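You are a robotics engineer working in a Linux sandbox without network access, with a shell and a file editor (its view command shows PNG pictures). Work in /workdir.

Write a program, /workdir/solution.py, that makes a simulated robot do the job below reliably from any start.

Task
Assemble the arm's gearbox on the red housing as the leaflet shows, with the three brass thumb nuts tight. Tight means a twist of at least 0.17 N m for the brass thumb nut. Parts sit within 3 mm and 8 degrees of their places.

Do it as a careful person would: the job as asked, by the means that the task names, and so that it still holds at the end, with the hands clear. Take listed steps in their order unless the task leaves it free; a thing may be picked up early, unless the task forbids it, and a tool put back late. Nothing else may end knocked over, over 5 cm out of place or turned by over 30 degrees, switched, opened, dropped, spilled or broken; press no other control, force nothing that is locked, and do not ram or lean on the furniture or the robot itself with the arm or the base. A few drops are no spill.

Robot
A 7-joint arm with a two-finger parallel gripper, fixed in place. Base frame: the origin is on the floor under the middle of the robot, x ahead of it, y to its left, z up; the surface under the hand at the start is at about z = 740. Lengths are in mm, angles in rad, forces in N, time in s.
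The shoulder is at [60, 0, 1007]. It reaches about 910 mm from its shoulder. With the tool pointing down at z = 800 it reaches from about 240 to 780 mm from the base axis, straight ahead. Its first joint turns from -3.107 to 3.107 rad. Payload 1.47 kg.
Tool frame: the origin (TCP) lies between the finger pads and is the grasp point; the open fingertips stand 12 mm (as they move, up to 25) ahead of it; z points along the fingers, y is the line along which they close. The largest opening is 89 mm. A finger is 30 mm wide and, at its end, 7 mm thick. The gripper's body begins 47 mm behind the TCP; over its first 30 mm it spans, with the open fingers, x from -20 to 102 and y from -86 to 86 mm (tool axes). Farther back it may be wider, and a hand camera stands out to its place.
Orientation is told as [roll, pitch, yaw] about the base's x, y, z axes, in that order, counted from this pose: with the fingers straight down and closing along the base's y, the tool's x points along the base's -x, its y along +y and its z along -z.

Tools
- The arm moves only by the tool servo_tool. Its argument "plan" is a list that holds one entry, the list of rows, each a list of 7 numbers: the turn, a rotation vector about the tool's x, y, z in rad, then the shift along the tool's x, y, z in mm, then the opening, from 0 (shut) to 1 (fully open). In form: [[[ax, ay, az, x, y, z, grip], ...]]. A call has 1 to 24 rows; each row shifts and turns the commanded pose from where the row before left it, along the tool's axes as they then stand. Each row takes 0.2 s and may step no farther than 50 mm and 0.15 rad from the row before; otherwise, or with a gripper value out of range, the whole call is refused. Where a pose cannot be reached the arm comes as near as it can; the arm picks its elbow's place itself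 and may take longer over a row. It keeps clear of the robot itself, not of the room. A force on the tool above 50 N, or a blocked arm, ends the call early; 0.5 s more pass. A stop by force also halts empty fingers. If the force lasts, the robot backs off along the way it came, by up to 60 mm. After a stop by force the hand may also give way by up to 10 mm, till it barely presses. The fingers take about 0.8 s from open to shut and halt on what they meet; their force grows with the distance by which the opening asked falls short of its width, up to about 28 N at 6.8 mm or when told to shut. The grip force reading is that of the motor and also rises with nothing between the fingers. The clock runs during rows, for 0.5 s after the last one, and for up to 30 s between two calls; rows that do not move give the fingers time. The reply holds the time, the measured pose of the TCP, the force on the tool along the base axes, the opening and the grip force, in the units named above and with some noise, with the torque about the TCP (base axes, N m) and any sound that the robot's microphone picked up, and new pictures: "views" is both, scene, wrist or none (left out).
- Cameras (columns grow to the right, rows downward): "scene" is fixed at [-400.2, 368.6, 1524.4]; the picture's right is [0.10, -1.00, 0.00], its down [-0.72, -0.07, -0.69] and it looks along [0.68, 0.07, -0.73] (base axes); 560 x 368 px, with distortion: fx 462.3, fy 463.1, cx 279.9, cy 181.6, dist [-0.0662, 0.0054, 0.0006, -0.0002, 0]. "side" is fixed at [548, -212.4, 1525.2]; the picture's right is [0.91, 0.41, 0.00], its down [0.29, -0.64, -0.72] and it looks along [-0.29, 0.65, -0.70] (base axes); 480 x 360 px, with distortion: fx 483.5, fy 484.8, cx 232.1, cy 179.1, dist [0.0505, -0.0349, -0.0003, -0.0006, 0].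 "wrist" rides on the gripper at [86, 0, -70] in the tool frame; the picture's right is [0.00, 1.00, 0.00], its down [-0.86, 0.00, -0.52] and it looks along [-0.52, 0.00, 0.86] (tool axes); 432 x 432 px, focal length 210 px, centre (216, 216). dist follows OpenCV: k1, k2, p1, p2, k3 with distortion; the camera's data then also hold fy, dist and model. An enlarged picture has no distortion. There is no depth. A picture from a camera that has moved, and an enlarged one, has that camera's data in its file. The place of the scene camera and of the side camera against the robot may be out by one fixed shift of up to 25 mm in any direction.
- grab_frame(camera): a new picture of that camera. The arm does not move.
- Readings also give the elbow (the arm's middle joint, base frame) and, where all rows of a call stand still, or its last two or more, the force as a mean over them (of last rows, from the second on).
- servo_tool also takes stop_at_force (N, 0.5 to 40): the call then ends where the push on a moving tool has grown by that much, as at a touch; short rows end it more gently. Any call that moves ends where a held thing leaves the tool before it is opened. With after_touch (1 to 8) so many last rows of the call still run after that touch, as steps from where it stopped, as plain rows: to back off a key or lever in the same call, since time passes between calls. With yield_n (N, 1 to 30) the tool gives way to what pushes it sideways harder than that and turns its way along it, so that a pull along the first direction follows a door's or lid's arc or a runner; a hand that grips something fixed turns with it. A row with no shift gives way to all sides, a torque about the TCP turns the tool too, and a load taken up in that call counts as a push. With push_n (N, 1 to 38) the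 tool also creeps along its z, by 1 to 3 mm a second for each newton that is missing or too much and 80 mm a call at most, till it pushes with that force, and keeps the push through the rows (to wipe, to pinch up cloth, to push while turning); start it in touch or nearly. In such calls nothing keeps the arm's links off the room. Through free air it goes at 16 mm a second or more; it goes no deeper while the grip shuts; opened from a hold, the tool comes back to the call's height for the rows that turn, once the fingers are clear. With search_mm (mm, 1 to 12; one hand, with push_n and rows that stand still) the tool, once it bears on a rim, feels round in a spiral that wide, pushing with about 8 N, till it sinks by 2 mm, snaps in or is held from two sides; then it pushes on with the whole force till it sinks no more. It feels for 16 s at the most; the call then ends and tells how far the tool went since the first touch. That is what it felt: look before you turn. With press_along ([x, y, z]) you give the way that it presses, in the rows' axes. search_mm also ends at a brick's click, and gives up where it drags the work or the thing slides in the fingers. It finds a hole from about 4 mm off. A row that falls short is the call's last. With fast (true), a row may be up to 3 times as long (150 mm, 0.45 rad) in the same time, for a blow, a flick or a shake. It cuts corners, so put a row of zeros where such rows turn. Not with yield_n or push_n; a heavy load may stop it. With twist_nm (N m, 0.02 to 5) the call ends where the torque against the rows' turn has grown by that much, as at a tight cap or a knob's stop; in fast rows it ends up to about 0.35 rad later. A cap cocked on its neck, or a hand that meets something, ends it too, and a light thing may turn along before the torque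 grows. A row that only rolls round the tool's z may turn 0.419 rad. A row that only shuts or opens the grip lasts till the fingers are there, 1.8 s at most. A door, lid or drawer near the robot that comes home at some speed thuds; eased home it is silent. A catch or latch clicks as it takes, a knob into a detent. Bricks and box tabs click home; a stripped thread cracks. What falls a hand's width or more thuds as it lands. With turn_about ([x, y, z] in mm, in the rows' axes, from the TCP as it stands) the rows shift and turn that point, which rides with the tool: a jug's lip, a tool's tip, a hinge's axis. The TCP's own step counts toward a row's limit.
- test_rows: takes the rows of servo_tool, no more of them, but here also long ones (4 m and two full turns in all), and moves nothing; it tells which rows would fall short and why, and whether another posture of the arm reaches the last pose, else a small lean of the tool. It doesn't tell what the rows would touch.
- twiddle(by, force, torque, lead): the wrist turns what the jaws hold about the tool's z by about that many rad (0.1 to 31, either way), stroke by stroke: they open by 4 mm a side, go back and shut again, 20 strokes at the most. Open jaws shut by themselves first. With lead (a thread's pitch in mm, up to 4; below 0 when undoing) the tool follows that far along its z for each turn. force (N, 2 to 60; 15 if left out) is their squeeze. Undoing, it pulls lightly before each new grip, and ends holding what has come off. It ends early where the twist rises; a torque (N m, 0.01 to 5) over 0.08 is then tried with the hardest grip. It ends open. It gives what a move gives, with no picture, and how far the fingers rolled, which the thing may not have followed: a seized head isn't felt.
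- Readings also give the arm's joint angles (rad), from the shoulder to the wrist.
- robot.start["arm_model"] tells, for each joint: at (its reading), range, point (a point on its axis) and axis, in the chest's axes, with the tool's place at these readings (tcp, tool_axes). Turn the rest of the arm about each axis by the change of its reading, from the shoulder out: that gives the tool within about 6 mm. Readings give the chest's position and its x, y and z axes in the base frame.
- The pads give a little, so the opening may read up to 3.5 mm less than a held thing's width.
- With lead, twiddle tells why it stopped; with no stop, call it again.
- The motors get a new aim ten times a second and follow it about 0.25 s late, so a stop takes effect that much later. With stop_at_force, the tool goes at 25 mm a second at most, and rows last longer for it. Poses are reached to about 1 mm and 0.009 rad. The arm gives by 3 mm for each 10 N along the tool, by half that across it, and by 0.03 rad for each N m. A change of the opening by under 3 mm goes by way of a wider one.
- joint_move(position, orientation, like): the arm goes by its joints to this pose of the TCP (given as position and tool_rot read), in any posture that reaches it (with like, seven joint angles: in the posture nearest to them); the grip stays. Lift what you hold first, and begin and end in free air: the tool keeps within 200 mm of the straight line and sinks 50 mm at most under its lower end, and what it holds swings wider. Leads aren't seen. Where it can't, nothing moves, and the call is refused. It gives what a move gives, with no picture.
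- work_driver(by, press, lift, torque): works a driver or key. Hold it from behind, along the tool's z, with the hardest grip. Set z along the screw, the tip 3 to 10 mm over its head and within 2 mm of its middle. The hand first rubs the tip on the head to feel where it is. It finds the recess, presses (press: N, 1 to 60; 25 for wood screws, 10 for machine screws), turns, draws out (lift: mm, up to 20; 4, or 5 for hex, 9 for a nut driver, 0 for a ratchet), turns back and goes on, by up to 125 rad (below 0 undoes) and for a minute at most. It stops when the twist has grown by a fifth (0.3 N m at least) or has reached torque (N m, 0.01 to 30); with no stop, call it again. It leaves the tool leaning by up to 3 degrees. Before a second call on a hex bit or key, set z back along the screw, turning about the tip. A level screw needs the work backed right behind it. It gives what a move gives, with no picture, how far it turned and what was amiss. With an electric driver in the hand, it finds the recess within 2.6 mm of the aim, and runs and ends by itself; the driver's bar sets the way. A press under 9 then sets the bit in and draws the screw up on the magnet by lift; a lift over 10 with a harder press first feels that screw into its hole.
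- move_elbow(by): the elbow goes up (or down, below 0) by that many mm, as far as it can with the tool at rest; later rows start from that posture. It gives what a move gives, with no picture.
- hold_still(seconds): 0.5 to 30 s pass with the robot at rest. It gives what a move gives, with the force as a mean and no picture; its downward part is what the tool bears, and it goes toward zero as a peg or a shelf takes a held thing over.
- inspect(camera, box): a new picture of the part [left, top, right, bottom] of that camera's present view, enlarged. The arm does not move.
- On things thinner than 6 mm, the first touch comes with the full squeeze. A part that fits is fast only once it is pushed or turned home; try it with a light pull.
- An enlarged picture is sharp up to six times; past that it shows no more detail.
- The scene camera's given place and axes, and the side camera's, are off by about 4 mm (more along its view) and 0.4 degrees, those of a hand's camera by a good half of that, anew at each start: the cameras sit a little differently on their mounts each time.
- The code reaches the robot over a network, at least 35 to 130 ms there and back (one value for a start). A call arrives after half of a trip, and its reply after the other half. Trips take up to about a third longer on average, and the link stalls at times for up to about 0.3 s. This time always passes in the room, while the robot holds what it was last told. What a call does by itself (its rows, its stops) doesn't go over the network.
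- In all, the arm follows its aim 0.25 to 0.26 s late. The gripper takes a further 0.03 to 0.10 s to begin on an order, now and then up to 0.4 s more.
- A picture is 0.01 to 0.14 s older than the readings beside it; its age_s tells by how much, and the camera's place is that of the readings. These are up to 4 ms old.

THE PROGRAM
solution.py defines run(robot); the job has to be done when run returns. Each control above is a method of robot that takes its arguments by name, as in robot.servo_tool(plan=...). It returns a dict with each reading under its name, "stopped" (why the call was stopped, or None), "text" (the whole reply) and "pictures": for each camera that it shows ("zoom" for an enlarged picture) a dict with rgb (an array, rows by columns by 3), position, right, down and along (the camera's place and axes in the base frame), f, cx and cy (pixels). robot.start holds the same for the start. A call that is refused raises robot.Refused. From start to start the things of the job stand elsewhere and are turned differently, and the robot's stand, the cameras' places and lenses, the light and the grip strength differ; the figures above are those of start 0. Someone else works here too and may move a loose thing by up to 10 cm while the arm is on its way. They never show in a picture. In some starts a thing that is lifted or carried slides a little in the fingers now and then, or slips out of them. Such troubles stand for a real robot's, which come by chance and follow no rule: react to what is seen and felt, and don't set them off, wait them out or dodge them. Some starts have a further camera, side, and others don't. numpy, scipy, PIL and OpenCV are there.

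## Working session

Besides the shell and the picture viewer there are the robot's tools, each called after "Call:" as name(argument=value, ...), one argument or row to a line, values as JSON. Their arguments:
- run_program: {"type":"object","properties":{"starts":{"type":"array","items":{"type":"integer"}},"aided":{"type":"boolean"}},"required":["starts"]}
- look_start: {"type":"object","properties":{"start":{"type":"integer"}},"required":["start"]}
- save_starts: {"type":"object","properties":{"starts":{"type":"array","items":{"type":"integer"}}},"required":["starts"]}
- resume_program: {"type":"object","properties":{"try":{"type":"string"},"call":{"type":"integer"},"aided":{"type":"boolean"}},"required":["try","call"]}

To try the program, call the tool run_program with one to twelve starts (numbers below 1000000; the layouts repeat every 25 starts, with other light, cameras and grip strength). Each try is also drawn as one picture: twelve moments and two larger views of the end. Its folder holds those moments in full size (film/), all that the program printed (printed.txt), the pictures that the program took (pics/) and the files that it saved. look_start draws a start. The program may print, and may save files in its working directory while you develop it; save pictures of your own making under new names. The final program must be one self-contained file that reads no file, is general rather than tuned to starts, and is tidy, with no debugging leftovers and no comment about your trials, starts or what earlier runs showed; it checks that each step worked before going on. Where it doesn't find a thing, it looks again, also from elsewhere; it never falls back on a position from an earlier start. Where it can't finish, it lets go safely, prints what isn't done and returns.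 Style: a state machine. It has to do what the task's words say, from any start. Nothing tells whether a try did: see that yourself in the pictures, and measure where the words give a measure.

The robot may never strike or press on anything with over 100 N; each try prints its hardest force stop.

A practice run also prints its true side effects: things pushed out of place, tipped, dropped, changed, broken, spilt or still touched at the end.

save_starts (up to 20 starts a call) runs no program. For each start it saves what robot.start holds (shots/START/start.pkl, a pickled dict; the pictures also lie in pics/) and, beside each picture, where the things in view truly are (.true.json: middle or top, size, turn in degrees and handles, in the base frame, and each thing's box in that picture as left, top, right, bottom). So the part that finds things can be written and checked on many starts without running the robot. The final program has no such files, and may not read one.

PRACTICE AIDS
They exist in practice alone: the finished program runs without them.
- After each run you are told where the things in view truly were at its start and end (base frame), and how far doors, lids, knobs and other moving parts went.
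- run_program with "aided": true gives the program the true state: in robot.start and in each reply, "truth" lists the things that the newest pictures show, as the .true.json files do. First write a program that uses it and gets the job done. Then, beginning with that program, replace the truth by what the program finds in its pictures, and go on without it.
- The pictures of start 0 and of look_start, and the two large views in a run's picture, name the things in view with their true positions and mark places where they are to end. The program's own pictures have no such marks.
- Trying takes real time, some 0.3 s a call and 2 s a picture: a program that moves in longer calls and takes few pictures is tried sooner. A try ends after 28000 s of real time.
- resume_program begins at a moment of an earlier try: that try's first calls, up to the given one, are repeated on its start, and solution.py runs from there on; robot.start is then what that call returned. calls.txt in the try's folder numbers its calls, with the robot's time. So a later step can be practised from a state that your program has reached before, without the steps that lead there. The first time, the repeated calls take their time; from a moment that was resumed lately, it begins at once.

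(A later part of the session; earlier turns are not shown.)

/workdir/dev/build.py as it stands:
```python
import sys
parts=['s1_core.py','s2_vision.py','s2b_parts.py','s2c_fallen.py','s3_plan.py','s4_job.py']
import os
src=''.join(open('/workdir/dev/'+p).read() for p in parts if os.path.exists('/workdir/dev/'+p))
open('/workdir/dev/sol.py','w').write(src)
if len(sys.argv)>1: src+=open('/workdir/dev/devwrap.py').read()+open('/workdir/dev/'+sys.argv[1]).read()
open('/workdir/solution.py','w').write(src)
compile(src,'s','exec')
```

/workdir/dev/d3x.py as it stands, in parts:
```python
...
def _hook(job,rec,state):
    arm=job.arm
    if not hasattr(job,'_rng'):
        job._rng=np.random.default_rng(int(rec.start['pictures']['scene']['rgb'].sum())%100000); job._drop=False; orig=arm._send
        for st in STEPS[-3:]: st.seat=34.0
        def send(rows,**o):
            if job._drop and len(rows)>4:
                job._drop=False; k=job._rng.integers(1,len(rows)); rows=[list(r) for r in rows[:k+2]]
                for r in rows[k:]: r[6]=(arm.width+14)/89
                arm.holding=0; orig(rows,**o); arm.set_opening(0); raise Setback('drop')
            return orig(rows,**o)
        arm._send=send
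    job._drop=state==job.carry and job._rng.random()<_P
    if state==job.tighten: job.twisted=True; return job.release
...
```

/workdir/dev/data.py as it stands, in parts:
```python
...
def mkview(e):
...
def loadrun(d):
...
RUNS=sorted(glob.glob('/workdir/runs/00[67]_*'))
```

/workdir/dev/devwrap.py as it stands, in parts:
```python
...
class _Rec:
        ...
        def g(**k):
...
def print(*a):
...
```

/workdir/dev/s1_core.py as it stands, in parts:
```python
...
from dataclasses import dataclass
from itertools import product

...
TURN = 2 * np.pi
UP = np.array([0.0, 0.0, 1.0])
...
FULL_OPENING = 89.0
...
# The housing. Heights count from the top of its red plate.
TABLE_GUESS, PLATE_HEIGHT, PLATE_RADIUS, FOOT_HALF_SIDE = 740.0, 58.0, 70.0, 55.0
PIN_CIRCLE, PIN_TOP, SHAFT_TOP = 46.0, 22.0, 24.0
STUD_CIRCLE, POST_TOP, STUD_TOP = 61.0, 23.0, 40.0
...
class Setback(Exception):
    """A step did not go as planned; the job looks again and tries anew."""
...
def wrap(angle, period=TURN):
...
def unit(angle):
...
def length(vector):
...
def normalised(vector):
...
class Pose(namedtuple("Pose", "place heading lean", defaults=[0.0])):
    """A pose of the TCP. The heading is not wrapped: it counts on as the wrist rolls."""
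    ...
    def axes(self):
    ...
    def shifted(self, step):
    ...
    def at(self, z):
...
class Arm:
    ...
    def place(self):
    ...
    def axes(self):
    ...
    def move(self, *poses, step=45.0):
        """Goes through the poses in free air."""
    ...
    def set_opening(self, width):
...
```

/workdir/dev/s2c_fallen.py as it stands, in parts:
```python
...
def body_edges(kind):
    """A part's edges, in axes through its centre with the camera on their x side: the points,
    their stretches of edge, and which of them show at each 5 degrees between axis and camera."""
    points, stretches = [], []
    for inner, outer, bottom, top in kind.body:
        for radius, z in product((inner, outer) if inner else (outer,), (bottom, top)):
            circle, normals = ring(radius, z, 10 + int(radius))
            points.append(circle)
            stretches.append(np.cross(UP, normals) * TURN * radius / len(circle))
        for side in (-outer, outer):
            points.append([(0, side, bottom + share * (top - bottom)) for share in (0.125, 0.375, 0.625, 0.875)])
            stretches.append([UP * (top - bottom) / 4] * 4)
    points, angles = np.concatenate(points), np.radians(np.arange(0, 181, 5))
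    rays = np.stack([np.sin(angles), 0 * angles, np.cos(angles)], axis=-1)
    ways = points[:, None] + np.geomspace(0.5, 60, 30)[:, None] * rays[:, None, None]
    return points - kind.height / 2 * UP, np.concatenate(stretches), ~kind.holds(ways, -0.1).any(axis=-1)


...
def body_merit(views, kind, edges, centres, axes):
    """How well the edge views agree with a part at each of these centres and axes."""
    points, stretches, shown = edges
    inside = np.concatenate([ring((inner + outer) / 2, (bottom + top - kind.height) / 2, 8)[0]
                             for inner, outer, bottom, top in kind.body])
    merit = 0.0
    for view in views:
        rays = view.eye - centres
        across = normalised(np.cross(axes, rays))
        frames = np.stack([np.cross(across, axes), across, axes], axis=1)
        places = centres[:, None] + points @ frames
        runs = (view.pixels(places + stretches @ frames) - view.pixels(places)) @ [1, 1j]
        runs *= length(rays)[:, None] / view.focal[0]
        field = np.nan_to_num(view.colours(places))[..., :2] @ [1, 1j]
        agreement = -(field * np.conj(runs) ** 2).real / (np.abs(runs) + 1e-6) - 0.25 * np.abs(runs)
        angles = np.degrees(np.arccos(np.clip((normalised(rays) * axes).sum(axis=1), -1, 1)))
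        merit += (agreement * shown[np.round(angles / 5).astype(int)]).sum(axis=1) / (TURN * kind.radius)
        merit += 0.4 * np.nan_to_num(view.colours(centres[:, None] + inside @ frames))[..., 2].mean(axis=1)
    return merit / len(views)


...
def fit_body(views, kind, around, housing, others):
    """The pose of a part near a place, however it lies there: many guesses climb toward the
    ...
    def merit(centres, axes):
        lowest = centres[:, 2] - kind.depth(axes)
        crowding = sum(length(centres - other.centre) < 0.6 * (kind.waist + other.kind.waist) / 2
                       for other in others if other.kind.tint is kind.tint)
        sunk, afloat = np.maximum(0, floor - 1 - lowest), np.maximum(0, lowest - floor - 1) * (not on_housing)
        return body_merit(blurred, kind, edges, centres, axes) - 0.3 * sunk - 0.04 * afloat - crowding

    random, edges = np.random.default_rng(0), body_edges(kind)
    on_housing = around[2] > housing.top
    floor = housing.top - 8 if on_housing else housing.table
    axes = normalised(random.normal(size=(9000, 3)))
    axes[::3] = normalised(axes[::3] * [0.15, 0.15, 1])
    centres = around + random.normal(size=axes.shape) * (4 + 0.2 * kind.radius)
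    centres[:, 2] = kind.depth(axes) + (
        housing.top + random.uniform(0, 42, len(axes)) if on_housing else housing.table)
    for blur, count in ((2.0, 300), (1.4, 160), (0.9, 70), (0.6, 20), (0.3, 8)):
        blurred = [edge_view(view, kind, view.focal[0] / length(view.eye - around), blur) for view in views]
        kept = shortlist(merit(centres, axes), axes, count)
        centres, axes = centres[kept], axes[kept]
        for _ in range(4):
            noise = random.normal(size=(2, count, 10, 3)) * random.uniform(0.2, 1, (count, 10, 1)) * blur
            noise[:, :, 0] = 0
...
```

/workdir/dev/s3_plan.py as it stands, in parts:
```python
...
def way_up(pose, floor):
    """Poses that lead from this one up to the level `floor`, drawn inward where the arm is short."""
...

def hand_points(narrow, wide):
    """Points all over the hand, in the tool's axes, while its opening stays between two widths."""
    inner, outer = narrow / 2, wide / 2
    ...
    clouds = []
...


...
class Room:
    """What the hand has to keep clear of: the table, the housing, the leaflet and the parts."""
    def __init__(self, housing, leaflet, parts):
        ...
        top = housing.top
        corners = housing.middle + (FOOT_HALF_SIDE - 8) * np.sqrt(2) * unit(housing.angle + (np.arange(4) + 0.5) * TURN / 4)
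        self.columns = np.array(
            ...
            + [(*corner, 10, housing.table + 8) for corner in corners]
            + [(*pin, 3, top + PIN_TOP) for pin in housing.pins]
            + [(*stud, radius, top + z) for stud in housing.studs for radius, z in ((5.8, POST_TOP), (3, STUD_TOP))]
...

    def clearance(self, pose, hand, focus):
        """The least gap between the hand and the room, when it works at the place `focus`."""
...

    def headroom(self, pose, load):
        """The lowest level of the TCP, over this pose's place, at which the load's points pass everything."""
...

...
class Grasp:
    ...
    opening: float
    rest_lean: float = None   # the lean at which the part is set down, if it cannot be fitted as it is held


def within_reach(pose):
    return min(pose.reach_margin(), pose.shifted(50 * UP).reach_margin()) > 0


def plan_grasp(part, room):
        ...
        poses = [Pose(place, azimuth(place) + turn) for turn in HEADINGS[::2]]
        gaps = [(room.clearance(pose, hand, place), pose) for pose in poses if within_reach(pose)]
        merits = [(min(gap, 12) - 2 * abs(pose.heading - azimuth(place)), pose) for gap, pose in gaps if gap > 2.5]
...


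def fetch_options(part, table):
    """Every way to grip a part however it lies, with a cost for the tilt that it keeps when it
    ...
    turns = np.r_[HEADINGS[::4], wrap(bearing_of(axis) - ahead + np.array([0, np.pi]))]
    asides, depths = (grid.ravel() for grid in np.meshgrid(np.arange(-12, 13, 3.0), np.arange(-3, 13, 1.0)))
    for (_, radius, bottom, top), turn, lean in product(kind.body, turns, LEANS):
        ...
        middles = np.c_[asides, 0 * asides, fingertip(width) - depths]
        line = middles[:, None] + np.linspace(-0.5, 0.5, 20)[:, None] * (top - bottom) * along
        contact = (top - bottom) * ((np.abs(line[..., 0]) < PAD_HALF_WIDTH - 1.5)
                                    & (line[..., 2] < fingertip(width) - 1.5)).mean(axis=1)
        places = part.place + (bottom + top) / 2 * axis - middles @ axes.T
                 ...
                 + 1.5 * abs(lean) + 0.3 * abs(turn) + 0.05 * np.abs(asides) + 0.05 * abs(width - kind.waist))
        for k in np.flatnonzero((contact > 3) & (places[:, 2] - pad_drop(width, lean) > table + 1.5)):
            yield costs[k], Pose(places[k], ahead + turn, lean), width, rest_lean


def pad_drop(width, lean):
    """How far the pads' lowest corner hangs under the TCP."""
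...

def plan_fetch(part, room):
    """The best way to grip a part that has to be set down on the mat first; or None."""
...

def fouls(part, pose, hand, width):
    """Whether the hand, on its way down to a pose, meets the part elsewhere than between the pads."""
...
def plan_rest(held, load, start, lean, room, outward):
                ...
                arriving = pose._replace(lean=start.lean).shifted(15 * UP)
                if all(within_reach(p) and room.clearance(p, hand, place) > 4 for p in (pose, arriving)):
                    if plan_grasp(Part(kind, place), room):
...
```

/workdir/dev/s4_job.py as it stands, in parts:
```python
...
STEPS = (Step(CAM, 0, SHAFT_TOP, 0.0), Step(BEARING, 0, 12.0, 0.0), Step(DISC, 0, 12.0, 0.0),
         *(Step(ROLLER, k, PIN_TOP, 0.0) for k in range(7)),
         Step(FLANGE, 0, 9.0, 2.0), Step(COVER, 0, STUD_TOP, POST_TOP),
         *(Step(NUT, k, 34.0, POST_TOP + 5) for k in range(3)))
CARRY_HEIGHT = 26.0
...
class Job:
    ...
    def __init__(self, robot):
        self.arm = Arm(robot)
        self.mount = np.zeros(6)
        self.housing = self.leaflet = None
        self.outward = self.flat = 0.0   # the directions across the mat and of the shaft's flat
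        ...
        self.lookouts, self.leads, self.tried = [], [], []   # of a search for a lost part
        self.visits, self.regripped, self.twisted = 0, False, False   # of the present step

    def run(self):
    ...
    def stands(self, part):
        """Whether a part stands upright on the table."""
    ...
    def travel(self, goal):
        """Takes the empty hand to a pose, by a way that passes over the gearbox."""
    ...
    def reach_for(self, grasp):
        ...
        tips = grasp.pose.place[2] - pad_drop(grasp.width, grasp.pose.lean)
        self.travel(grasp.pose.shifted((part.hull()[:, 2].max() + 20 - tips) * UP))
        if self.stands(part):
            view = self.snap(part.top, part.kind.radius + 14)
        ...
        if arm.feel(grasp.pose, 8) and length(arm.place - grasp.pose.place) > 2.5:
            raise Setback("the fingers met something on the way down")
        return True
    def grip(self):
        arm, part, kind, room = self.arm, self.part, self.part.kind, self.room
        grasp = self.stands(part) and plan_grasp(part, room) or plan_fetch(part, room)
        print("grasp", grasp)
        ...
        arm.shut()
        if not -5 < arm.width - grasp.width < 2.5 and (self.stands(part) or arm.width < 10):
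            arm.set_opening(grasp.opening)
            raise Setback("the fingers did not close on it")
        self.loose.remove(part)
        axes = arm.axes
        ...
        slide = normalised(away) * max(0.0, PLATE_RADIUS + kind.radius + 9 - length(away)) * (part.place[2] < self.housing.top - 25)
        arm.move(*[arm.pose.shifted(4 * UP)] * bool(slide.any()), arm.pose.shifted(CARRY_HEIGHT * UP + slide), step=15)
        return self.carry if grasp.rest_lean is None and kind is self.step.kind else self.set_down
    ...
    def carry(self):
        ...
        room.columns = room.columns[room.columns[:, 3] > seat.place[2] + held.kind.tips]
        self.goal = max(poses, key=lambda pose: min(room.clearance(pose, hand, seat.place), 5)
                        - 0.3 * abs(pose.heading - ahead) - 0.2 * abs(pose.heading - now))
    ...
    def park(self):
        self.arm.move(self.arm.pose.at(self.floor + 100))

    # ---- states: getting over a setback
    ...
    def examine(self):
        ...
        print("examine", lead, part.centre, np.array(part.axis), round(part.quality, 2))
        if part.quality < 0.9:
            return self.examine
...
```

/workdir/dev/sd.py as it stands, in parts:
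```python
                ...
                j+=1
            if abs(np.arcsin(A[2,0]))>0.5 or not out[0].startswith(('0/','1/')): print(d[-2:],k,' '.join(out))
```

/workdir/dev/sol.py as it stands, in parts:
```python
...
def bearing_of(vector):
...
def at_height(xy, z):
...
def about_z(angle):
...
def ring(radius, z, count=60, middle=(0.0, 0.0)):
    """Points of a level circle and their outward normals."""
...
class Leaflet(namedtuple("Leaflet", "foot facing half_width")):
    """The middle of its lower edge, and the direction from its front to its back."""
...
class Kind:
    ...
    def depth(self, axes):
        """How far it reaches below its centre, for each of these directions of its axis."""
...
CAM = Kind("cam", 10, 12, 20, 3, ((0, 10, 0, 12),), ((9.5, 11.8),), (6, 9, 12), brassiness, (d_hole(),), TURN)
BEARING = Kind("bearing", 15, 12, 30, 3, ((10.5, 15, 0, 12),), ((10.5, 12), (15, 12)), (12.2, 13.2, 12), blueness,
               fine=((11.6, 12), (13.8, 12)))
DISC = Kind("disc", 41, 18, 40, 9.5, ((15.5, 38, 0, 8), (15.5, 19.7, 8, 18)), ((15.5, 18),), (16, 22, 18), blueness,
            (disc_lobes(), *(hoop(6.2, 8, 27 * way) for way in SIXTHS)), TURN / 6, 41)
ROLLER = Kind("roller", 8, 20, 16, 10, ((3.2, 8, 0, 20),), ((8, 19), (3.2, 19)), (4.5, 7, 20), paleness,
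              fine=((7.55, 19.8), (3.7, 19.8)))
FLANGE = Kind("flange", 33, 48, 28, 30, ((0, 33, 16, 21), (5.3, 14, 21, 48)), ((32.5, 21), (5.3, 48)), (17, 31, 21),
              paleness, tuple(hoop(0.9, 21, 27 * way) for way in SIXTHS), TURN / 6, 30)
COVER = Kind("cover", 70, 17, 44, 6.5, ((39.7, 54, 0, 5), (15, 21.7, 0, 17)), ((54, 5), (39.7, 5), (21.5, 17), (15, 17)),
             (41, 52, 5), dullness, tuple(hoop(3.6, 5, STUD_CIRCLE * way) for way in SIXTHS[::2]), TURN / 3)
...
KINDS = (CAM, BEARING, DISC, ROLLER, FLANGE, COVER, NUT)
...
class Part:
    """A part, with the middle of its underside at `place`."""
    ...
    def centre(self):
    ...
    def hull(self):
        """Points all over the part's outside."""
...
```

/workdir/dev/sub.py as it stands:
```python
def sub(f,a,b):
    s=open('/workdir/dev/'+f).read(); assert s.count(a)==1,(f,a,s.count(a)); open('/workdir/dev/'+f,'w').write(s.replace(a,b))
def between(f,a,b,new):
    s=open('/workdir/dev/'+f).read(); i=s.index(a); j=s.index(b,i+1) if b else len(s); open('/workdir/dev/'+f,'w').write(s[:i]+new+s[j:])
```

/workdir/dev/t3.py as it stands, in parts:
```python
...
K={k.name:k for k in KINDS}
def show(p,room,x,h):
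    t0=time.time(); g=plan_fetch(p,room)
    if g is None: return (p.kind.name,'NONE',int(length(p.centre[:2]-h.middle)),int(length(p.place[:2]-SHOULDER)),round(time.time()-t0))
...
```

View /workdir/tmp.png

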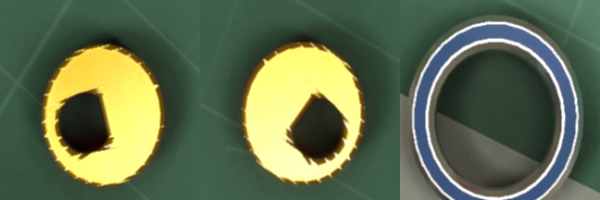

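```bash
cd /workdir/dev && sed -i 's/            if abs(np.arcsin(A\[2,0\]))>0.5 or not out\[0\]/            if abs(np.arcsin(A[2,0]))>0.5 or out and not out[0]/' sd.py && python3 sd.py 016 | tail -n +7; python3 - <<'E'
from sub import *
# --- room with the space under the plate
between('s3_plan.py',"        corners = housing.middle + (FOOT_HALF_SIDE - 8)","            + [(*pin, 3, top + PIN_TOP)",'''        diagonals = np.sqrt(2) * unit(housing.angle + (np.arange(4) + 0.5) * TURN / 4)
        self.columns = np.array(
            [(*housing.middle, PLATE_RADIUS, top), (*housing.middle, MOTOR_RADIUS, top), (*housing.middle, 4, top + SHAFT_TOP)]
            + [(*(housing.middle + (FOOT_HALF_SIDE - radius) * way), radius, housing.table + FOOT_HEIGHT)
               for way in diagonals for radius in (8, 22, 44)]
''')
between('s3_plan.py',"    def clearance(self","    def headroom",'''    def clearance(self, pose, hand, focus, undercut=False):
        """The least gap between the hand and the room, when it works at the place `focus`.
        The space under the red plate counts as taken, but for `undercut`."""
        points = pose.place + hand @ pose.axes.T
        columns = self.columns[length(self.columns[:, :2] - focus[:2]) < 230 + self.columns[:, 2]]
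        gaps = [self.leaflet.gap(points).min() - 5, points[hand[:, 2] < -15, 2].min() - self.housing.table - 5]
        low = points[points[:, 2] < columns[:, 3].max(initial=0) + 15][:, None]
        beside = length(low[..., :2] - columns[:, :2]) - columns[:, 2]
        below = np.where(undercut & (columns[:, 2] == PLATE_RADIUS), columns[:, 3] - PLATE_THICKNESS - low[..., 2], -np.inf)
        return min(*gaps, np.maximum.reduce([beside, low[..., 2] - columns[:, 3], below]).min(initial=15))

''')
sub('s1_core.py',"TABLE_GUESS, PLATE_HEIGHT, PLATE_RADIUS, FOOT_HALF_SIDE = 740.0, 58.0, 70.0, 55.0\n",
"TABLE_GUESS, PLATE_HEIGHT, PLATE_RADIUS, PLATE_THICKNESS = 740.0, 58.0, 70.0, 8.0\nFOOT_HALF_SIDE, FOOT_HEIGHT, MOTOR_RADIUS = 55.0, 6.0, 38.0\n")
sub('s3_plan.py','''if it cannot be fitted as it is held
''','''if it cannot be fitted as it is held
    slanting: bool = False    # the hand comes and leaves along its fingers

    def raised(self, rise):
        return self.pose.shifted(-rise * self.pose.axes[:, 2] / np.cos(self.pose.lean) if self.slanting else rise * UP)
''')
between('s3_plan.py',"def plan_fetch(","def fouls(",'''def plan_fetch(part, room, misses):
    """The best way to grip a part that has to be set down on the mat first; or None. Poses like
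    those that missed it, and a squeeze past its neighbours, come last."""
    hands, best, least = {}, None, np.inf
    housing = room.housing
    sheltered = part.centre[2] < housing.top - 20 and length(part.centre[:2] - housing.middle) < PLATE_RADIUS + 35
    for cost, pose, width, rest_lean in sorted(fetch_options(part, housing.table), key=lambda option: option[0]):
        if cost >= least:
            break
        cost += 8 * sum(abs(wrap(pose.heading - miss.heading, np.pi)) < 0.3 and abs(pose.lean - miss.lean) < 0.3
                        and length(pose.place - miss.place) < 20 for miss in misses)
        for spare in (13, 7) if cost < least and within_reach(pose) else ():
            sizes = round(width), min(FULL_OPENING, round(width) + spare)
            if sizes not in hands:
                hands[sizes] = hand_points(*sizes)
            hand, grasp = hands[sizes], Grasp(pose, width, sizes[1], rest_lean)
            gap = room.clearance(pose, hand, part.place)
            if gap < 1.5 and sheltered and abs(pose.lean) > 0.3 and room.clearance(pose, hand, part.place, True) > 2:
                grasp.slanting = True
                gap = min(room.clearance(grasp.raised(rise), hand, part.place, rise < 30) for rise in (0, 10, 20, 30))
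            total = cost + 0.25 * max(0, 7 - gap) + 7 * max(0, 2 - gap) + 0.15 * (13 - spare)
            if gap > -1 and total < least and within_reach(grasp.raised(30)) and not fouls(part, pose, hand, width):
                best, least = grasp, total
    return best


''')
sub('s3_plan.py','''        line = middles[:, None] + np.linspace(-0.5, 0.5, 20)[:, None] * (top - bottom) * along
        contact = (top - bottom) * (''','''        ridge = (top - bottom) * along if abs(along[1]) < 0.97 else 1.6 * radius * UP @ axes
        line = middles[:, None] + np.linspace(-0.5, 0.5, 20)[:, None] * ridge
        contact = length(ridge) * (''')
sub('s3_plan.py',"                                    & (line[..., 2]","                                   & (line[..., 2]")
sub('s3_plan.py',"np.arange(-3, 13, 1.0)","np.arange(-5, 13, 1.0)")
# --- job
between('s4_job.py',"        self.travel(grasp.pose.shifted((part.hull()","        if self.stands(part):",'''        self.travel(grasp.raised(max(30, part.hull()[:, 2].max() + 20 - tips)))
''')
sub('s4_job.py','''            raise Setback("the fingers met something on the way down")''','''            self.misses.append(grasp.pose)
            arm.move(grasp.raised(30), step=15)
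            raise Setback("the fingers met something on the way down")''')
sub('s4_job.py',"plan_fetch(part, room)","plan_fetch(part, room, self.misses)")
between('s4_job.py',"        if not -5 < arm.width - grasp.width","        self.loose.remove(part)",'''        narrowest = grasp.width if self.stands(part) else min(kind.waist, kind.height)
        if not narrowest - 4 < arm.width < grasp.width + (2.5 if kind.reversible or self.stands(part) else 7):
            self.misses.append(grasp.pose)
            arm.set_opening(grasp.opening)
            arm.move(grasp.raised(30), step=15)
            raise Setback("the fingers did not close on it")
''')
sub('s4_job.py',"arm.pose.shifted(CARRY_HEIGHT * UP + slide), step=15)","grasp.raised(CARRY_HEIGHT).shifted(slide), step=15)")
sub('s4_job.py',"        self.visits, self.regripped, self.twisted = 0, False, False   # of the present step","        self.visits, self.misses, self.regripped, self.twisted = 0, [], False, False   # of the present step")
sub('s4_job.py',"        self.visits, self.regripped, self.twisted = 0, False, False\n","        self.visits, self.misses, self.regripped, self.twisted = 0, [], False, False\n")
sub('s4_job.py',"        self.arm.move(self.arm.pose.at(self.floor + 100))\n","        self.arm.move(*way_up(self.arm.pose, self.floor + 100), self.home)\n")
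sub('s4_job.py',"        self.mount = np.zeros(6)\n","        self.home = self.arm.pose\n        self.mount = np.zeros(6)\n")
E
python3 build.py; cat > t8.py <<'E'
from t3 import *
def state(run):
    log,x,h,T=loadrun('/workdir/runs/'+run)
    leaf=Leaflet(*x['leaflet']); P=[Part(K[n],p,t) for n,p,t in x['fitted']+x['loose']]
    return log,x,h,leaf,P
for run in ('016_start58','016_start59'):
    log,x,h,leaf,P=state(run); l=[l for l in open('/workdir/runs/'+run+'/trace.txt') if l.startswith('## examine')][-1]
    c,a=[np.array(s.split(']')[0].split(),float) for s in l.split('[')[2:4]]; a=normalised(a); p=Part(ROLLER,c-10*a,0,1,a)
    room=Room(h,leaf,[q for q in P if length(q.place-p.place)>3]); M=[]
    for _ in range(2):
        t=time.time(); g=plan_fetch(p,room,M)
        if g: M.append(g.pose); print(run,g.pose.heading.round(2),g.pose.lean,round(g.width,1),g.opening,g.rest_lean,g.slanting,((c-g.pose.place)@g.pose.axes).round(1),room.clearance(g.pose,hand_points(round(g.width),g.opening),p.place,True).round(1),round(time.time()-t))
        else: print(None,time.time()-t)
E
python3 t8.py
```

```text
59 cam 180/64[ 2. 21.]l0.00 180/90 180/21 180/6 180/6 180/6
59 roller 91/8[-12.  23.]l-0.15 91/36 91/37 19/35 19/12 0/10 0/10 0/10 0/10
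59 roller 90/8[-6. 24.]l-0.25 90/35 90/34 90/26 168/34 168/11 180/10 180/10 180/10 180/10
61 roller 90/8[-2. 25.]l-0.35 90/34 90/41 90/26 173/36 173/11 180/10 180/10 180/10 180/10
61 roller 89/8[-4. 22.]l-0.25 89/34 89/42 89/28 12/35 12/11 0/10 0/10 0/10 0/10
61 nut 48/90[13. 26.]l-0.65 48/116 48/116 48/30 1/34 1/7 0/7 0/7 0/7 0/7
Still running in the background as job /tmp/bash_jobs.1000/0c52db8699f8 (pid 5004).
```

```bash
kill -- -$(cat /tmp/bash_jobs.1000/0c52db8699f8/pid); cd /workdir/dev && python3 - <<'E'
from sub import *
between('s3_plan.py',"    def clearance(self","    def headroom",'''    def clearance(self, pose, hand, undercut=False):
        """The least gap between the hand and the room, for a pose with one place or many.
        The space under the red plate counts as taken, but for `undercut`."""
        points = pose.place[..., None, :] + hand @ pose.axes.T
        gaps = np.minimum(self.leaflet.gap(points) - 5, np.where(hand[:, 2] < -15, points[..., 2] - self.housing.table - 5, 15))
        low, high = points.reshape(-1, 3).min(axis=0), points.reshape(-1, 3).max(axis=0)
        for *middle, radius, top in self.columns:
            if length(np.clip(middle, low[:2], high[:2]) - middle) < radius + 15 and low[2] < top + 15:
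                gap = np.maximum(length(points[..., :2] - middle) - radius, points[..., 2] - top)
                if undercut and radius == PLATE_RADIUS:
                    gap = np.maximum(gap, top - PLATE_THICKNESS - points[..., 2])
                gaps = np.minimum(gaps, gap)
        return gaps.min(axis=-1)

''')
between('s3_plan.py',"        for k in np.flatnonzero((contact > 3)","def pad_drop",'''        fit = (contact > 3) & (places[:, 2] - pad_drop(width, lean) > table + 1.5)
        if fit.any():
            yield costs[fit], Pose(places[fit], ahead + turn, lean), width, rest_lean


''')
between('s3_plan.py',"def plan_fetch(","def fouls(",'''def plan_fetch(part, room, misses):
    """The best way to grip a part that has to be set down on the mat first; or None. Poses like
    those that missed it, and a squeeze past its neighbours, come last."""
    def tightness(gap):
        return np.where(gap > -1, 0.25 * np.maximum(0, 7 - gap) + 7 * np.maximum(0, 2 - gap), np.inf)

    housing, best, least = room.housing, None, np.inf
    sheltered = part.centre[2] < housing.top - 20 and length(part.centre[:2] - housing.middle) < PLATE_RADIUS + 25
    options = sorted(fetch_options(part, housing.table), key=lambda option: option[0].min())
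    for (costs, poses, width, rest_lean), spare in product(options, (13, 7)):
        costs = costs + 0.15 * (13 - spare) + sum(
            8 * (length(poses.place - miss.place) < 20) for miss in misses
            if abs(wrap(poses.heading - miss.heading, np.pi)) < 0.3 and abs(poses.lean - miss.lean) < 0.3)
        if costs.min() >= least or not within_reach(poses._replace(place=poses.place[costs.argmin()])):
            continue
        opening, slanting = min(FULL_OPENING, round(width) + spare), sheltered and abs(poses.lean) > 0.3
        hand = hand_points(round(width), opening)
        bounds = costs + tightness(room.clearance(poses, hand[::7], slanting))
        for k in np.argsort(bounds)[:8]:
            grasp = Grasp(poses._replace(place=poses.place[k]), width, opening, rest_lean, slanting)
            if bounds[k] < least and within_reach(grasp.raised(30)) and not fouls(part, grasp.pose, hand, width):
                rises = (0, 10, 20, 30) if slanting else (0,)
                cost = costs[k] + tightness(min(room.clearance(grasp.raised(rise), hand, slanting and rise < 30) for rise in rises))
                if cost < least:
                    best, least = grasp, cost
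    return best


''')
sub('s3_plan.py',"def hand_points(narrow","@cache\ndef hand_points(narrow")
sub('s1_core.py',"from itertools import","from functools import cache\nfrom itertools import")
sub('s3_plan.py',"room.clearance(pose, hand, place), pose)","room.clearance(pose, hand), pose)")
sub('s3_plan.py',"room.clearance(p, hand, place)","room.clearance(p, hand)")
sub('s4_job.py',"room.clearance(pose, hand, seat.place)","room.clearance(pose, hand)")
sub('t8.py',"g.opening),p.place,True)","g.opening),True)")
sub('t3.py',"plan_fetch(p,room)","plan_fetch(p,room,[])")
E
python3 build.py; timeout 400 python3 t8.py;  python3 - <<'E'
from data import *
log,x,h,T=loadrun('/workdir/runs/016_start59'); prev=None
for e in log:
    c=[(t['centre'],t['tilt']) for t in e['reply'].get('truth',[]) if 'roller' in t['name'] and t['centre'][2]<760]
    if c and prev and any(60<t<120 for _,t in c) and [a for a in c if a not in prev]: print(e['n'],e['tag'],e['state']['position'],e['state']['tool_rot'],[a for a in prev if a not in c],'->',[a for a in c if a not in prev])
    prev=c or prev
    if e['n']>310: break
E
```

```text
016_start58 1.69 0.8 24.3 37 0.8 True [-9. -0. 23.] 2.8 13
016_start58 -1.31 -0.65 22.9 36 -0.6 True [ 3.  0. 26.] 2.5 12
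016_start59 0.76 0.8 16 29 -0.6 False [-9.  0. 26.] -0.8 33
016_start59 0.76 -0.35 16 29 1.1 False [12. -0. 21.] -0.8 39
263 carry roller [360.4, 482.6, 879.2] [-0.002, -0.002, -2.948] [([233.0, 535.0, 750.0], 0)] -> [([221.0, 549.0, 748.0], 90), ([200.0, 505.0, 750.0], 101)]
264 carry roller [360.3, 482.5, 878.7] [-0.002, -0.002, -2.948] [([221.0, 549.0, 748.0], 90), ([200.0, 505.0, 750.0], 101)] -> [([222.0, 548.0, 748.0], 90), ([177.0, 411.0, 748.0], 90)]
265 recover roller [360.2, 482.4, 878.7] [-0.002, -0.002, -2.948] [([177.0, 411.0, 748.0], 90)] -> [([173.0, 394.0, 748.0], 89)]
282 grip roller [211.0, 559.0, 768.5] [0.0, -0.149, -0.843] [([222.0, 548.0, 748.0], 90)] -> [([221.0, 547.0, 748.0], 91)]
286 set_down roller [218.5, 586.0, 772.3] [0.008, 1.105, -0.005] [] -> [([204.0, 586.0, 752.0], 19)]
287 set_down roller [217.2, 585.1, 770.1] [-0.01, 1.105, -0.023] [([204.0, 586.0, 752.0], 19)] -> [([209.0, 586.0, 750.0], 0)]
310 grip roller [211.2, 585.9, 774.2] [0.002, 0.0, -1.82] [([209.0, 586.0, 750.0], 0)] -> [([211.0, 586.0, 750.0], 0)]bash: kill: (-5004) - No such process
```

```bash
cd /workdir/dev && cat > t9.py <<'E'
from t3 import *
run='016_start59'; log,x,h,T=loadrun('/workdir/runs/'+run); leaf=Leaflet(*x['leaflet']); P=[Part(K[n],p,t) for n,p,t in x['fitted']+x['loose']]
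l=[l for l in open('/workdir/runs/'+run+'/trace.txt') if l.startswith('## examine')][-1]; print(l)
c,a=[np.array(s.split(']')[0].split(),float) for s in l.split('[')[2:4]]; a=normalised(a); p=Part(ROLLER,c-10*a,0,1,a)
room=Room(h,leaf,[q for q in P if length(q.place-p.place)>3]); cols=room.columns.copy(); hd=bearing_of(a)
for col in cols:
    if length(col[:2]-c[:2])<50 and col[3]>c[2]-5: print((np.r_[col[:2]-c[:2],0]@about_z(hd))[:2],col[2],(col[3]-c[2]).round(1))
for aside in (-9,-6,-3,0,3,6,9):
    pose=Pose(c+(25-1.5)*UP+aside*at_height(unit(hd),0.),hd); print(aside,room.clearance(pose,hand_points(16,23)).round(1),end='; ')
E
python3 t9.py
```

```text
## examine [410.17 442.92 822.93] [411.15 444.9  813.62] [0.73 0.69 0.04] 1.49

[21.8  26.84] 4.0 8.3
[ 22.88 -19.14] 3.0 6.3
[-23.27  36.03] 3.0 6.3
[-13.48  -2.67] 3.0 6.3
[ -7.45 -26.68] 5.8 7.3
[ -7.45 -26.68] 3.0 24.3
[22.12 23.51] 10.0 -3.7
[22.12 23.51] 15.0 -3.7
[22.68 24.85] 20.0 2.3
[ 22.88 -19.14] 8.0 4.3
[-23.27  36.03] 8.0 4.3
-9 -3.1; -6 -3.8; -3 -3.8; 0 -3.8; 3 -4.1; 6 -5.8; 9 -5.8; 
```

```bash
cd /workdir/dev && python3 - <<'E'
from sub import *
between('s2c_fallen.py',"    for inner, outer, bottom, top in kind.body:\n        for radius, z in product","    points, angles =",'''    for inner, outer, bottom, top in kind.body:
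        lobed = kind is DISC and bottom == 0
        for radius, z in product([inner] * (inner > 0) + [outer] * (not lobed), (bottom, top)):
            circle, normals = ring(radius, z, 10 + int(radius))
            points.append(circle)
            stretches.append(np.cross(UP, normals) * TURN * radius / len(circle))
        for side in (-outer, outer) * (not lobed):
            points.append([(0, side, bottom + share * (top - bottom)) for share in (0.125, 0.375, 0.625, 0.875)])
            stretches.append([UP * (top - bottom) / 4] * 4)
''')
sub('s2c_fallen.py',".sum(axis=1) / (TURN * kind.radius)",".sum(axis=1) / girth")
sub('s2c_fallen.py',"    merit = 0.0\n","    merit, girth = 0.0, TURN * length(points[:, :2]).max()\n")
E
python3 build.py; cat > fe.py <<'E'
# fe.py RUN KIND [max] : refit the examine groups of a run against the truth
from data import *
import time
from multiprocessing import Pool
def groups(run,kind):
    log,x,h,T=loadrun('/workdir/runs/'+run); tr=open('/workdir/runs/'+run+'/trace.txt').read().split('\n'); out=[]; ns=[]
    for l in tr:
        if l.startswith('===='): ns=[]; tag=l[5:]
        elif ' inspect ' in l: ns.append(int(l.split()[0]))
        elif l.startswith('## examine') and tag=='examine '+kind:
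            lead=np.array(l.split('[')[1].split(']')[0].split(),float); E=[log[n-1] for n in ns]
            t=[t for e in E for t in e['reply'].get('truth',[]) if kind in t['name'] and length(np.array(t['centre'])-lead)<30][:1]
            out.append((run,kind,lead,E,h,t))
    return out
def one(g):
    run,kind,lead,E,h,t=g; t0=time.time(); p=fit_body([mkview(e) for e in E],{q.name:q for q in KINDS}[kind],lead,h,[])
    return f"{run[-2:]} {kind} truth {[(q['centre'],q['tilt']) for q in t]} fit {p.centre.round()} {np.degrees(p.tilt):.0f} q{p.quality:.2f} {time.time()-t0:.0f}s"
if __name__=='__main__':
    G=[g for d in sorted(glob.glob('/workdir/runs/%s*'%sys.argv[1])) for k in sys.argv[2].split(',') for g in groups(d.split('/')[-1],k)[:int(sys.argv[3]) if len(sys.argv)>3 else 9]]
    print('\n'.join(Pool(2).map(one,G)))
E
export OMP_NUM_THREADS=1 OPENBLAS_NUM_THREADS=1; python3 fe.py 016 disc,cover 2; timeout 500 python3 - <<'E'
from t3 import *
log,x,h,T=loadrun(RUNS[0]); leaf=Leaflet(at_height(h.middle+190*unit(x['outward']),740),x['outward'],210)
room=Room(h,leaf,[]); c=at_height(h.middle+[-150,60],h.table)
for k,tilt in ((DISC,180),(DISC,90),(FLANGE,126),(FLANGE,180),(FLANGE,90),(COVER,180),(BEARING,90),(CAM,90)):
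    a=np.array([np.sin(np.radians(tilt)),0,np.cos(np.radians(tilt))])@about_z(0.7); print(tilt,*show(Part(k,c+k.depth(a)*UP-a*k.height/2,0,1,a),room,x,h))
E
```

```text
53 cover truth [] fit [454. 406. 749.] 0 q1.64 36s
60 disc truth [([446.0, 205.0, 816.0], 42)] fit [445. 206. 815.] 27 q0.99 18s
60 disc truth [] fit [420. -29. 750.] 175 q0.31 16s
61 disc truth [([341.0, -47.0, 749.0], 0)] fit [341. -47. 748.] 0 q1.75 17s
75 disc truth [([175.0, 350.0, 749.0], 180)] fit [175. 350. 749.] 179 q0.95 17s
180 disc lean -0.65 1.1 c [12.0, -0.0, 15.2] w 76 89.0 turn 0.0 d 161 542 drop 0.0 tilt 1.39 2
90 disc lean -0.25 1.1 c [-1.2, -0.1, 10.0] w 76 89.0 turn -2.2 d 161 547 drop 2.8 tilt 0.22 3
126 flange lean -0.35 1.1 c [5.3, -0.0, 16.0] w 66 79 turn -2.2 d 161 553 drop 0.0 tilt 0.75 4
180 flange lean -0.65 1.1 c [3.3, -0.0, 11.9] w 66 79 turn 0.2 d 161 542 drop 0.0 tilt 1.39 11
90 flange lean -0.25 1.1 c [-16.2, -0.0, 22.5] w 28 35 turn -2.2 d 161 556 drop 0.0 tilt 0.22 3
180 cover NONE 161 542 19
90 bearing lean -0.35 1.1 c [-9.0, 0.0, 21.8] w 30 43 turn 1.0 d 161 545 drop 0.8 tilt 3.02 1
90 cam lean -0.15 1.1 c [-9.0, 0.0, 22.0] w 20 33 turn 1.0 d 161 545 drop 0.0 tilt 2.82 1
```

```bash
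cd /workdir/dev && python3 - <<'E'
from sub import *
between('s2c_fallen.py',"        sunk, afloat =","        return body_merit(blurred",'''        overhang = np.maximum(0, length(centres[:, :2] - housing.middle) + kind.radius - PLATE_RADIUS)
        sunk = np.maximum(0, (housing.top - 1 - overhang if on_housing else housing.table) - 1 - lowest)
        afloat = np.maximum(0, lowest - housing.table - 1) * (not on_housing)
''')
sub('s2c_fallen.py',"    floor = housing.top - 8 if on_housing else housing.table\n","")
sub('s2c_fallen.py',"housing.top + random.uniform(0, 42, len(axes))","housing.top + random.uniform(-0.5 * kind.radius, 42, len(axes))")
sub('s4_job.py',"if part.quality < 0.9:","if part.quality < (0.9 if kind.radius < 30 else 0.65):")
s=open('d3x.py').read()
s=s.replace("_P=0.35","_P=0.55").replace("k=job._rng.integers(1,len(rows))","k=job._rng.integers(len(rows)//3,len(rows))").replace("        for st in STEPS[-3:]","        job.todo=[STEPS[i] for i in (0,1,2,3,6,10,11,12,13)]\n        for st in STEPS[-3:]")
open('d5x.py','w').write(s)
E
cat dbase.py d5x.py > d5.py; python3 build.py d5.py; export OMP_NUM_THREADS=1 OPENBLAS_NUM_THREADS=1; python3 fe.py 016_start60 disc 1
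```

```text
60 disc truth [([446.0, 205.0, 816.0], 42)] fit [446. 205. 816.] 43 q1.68 16s
```

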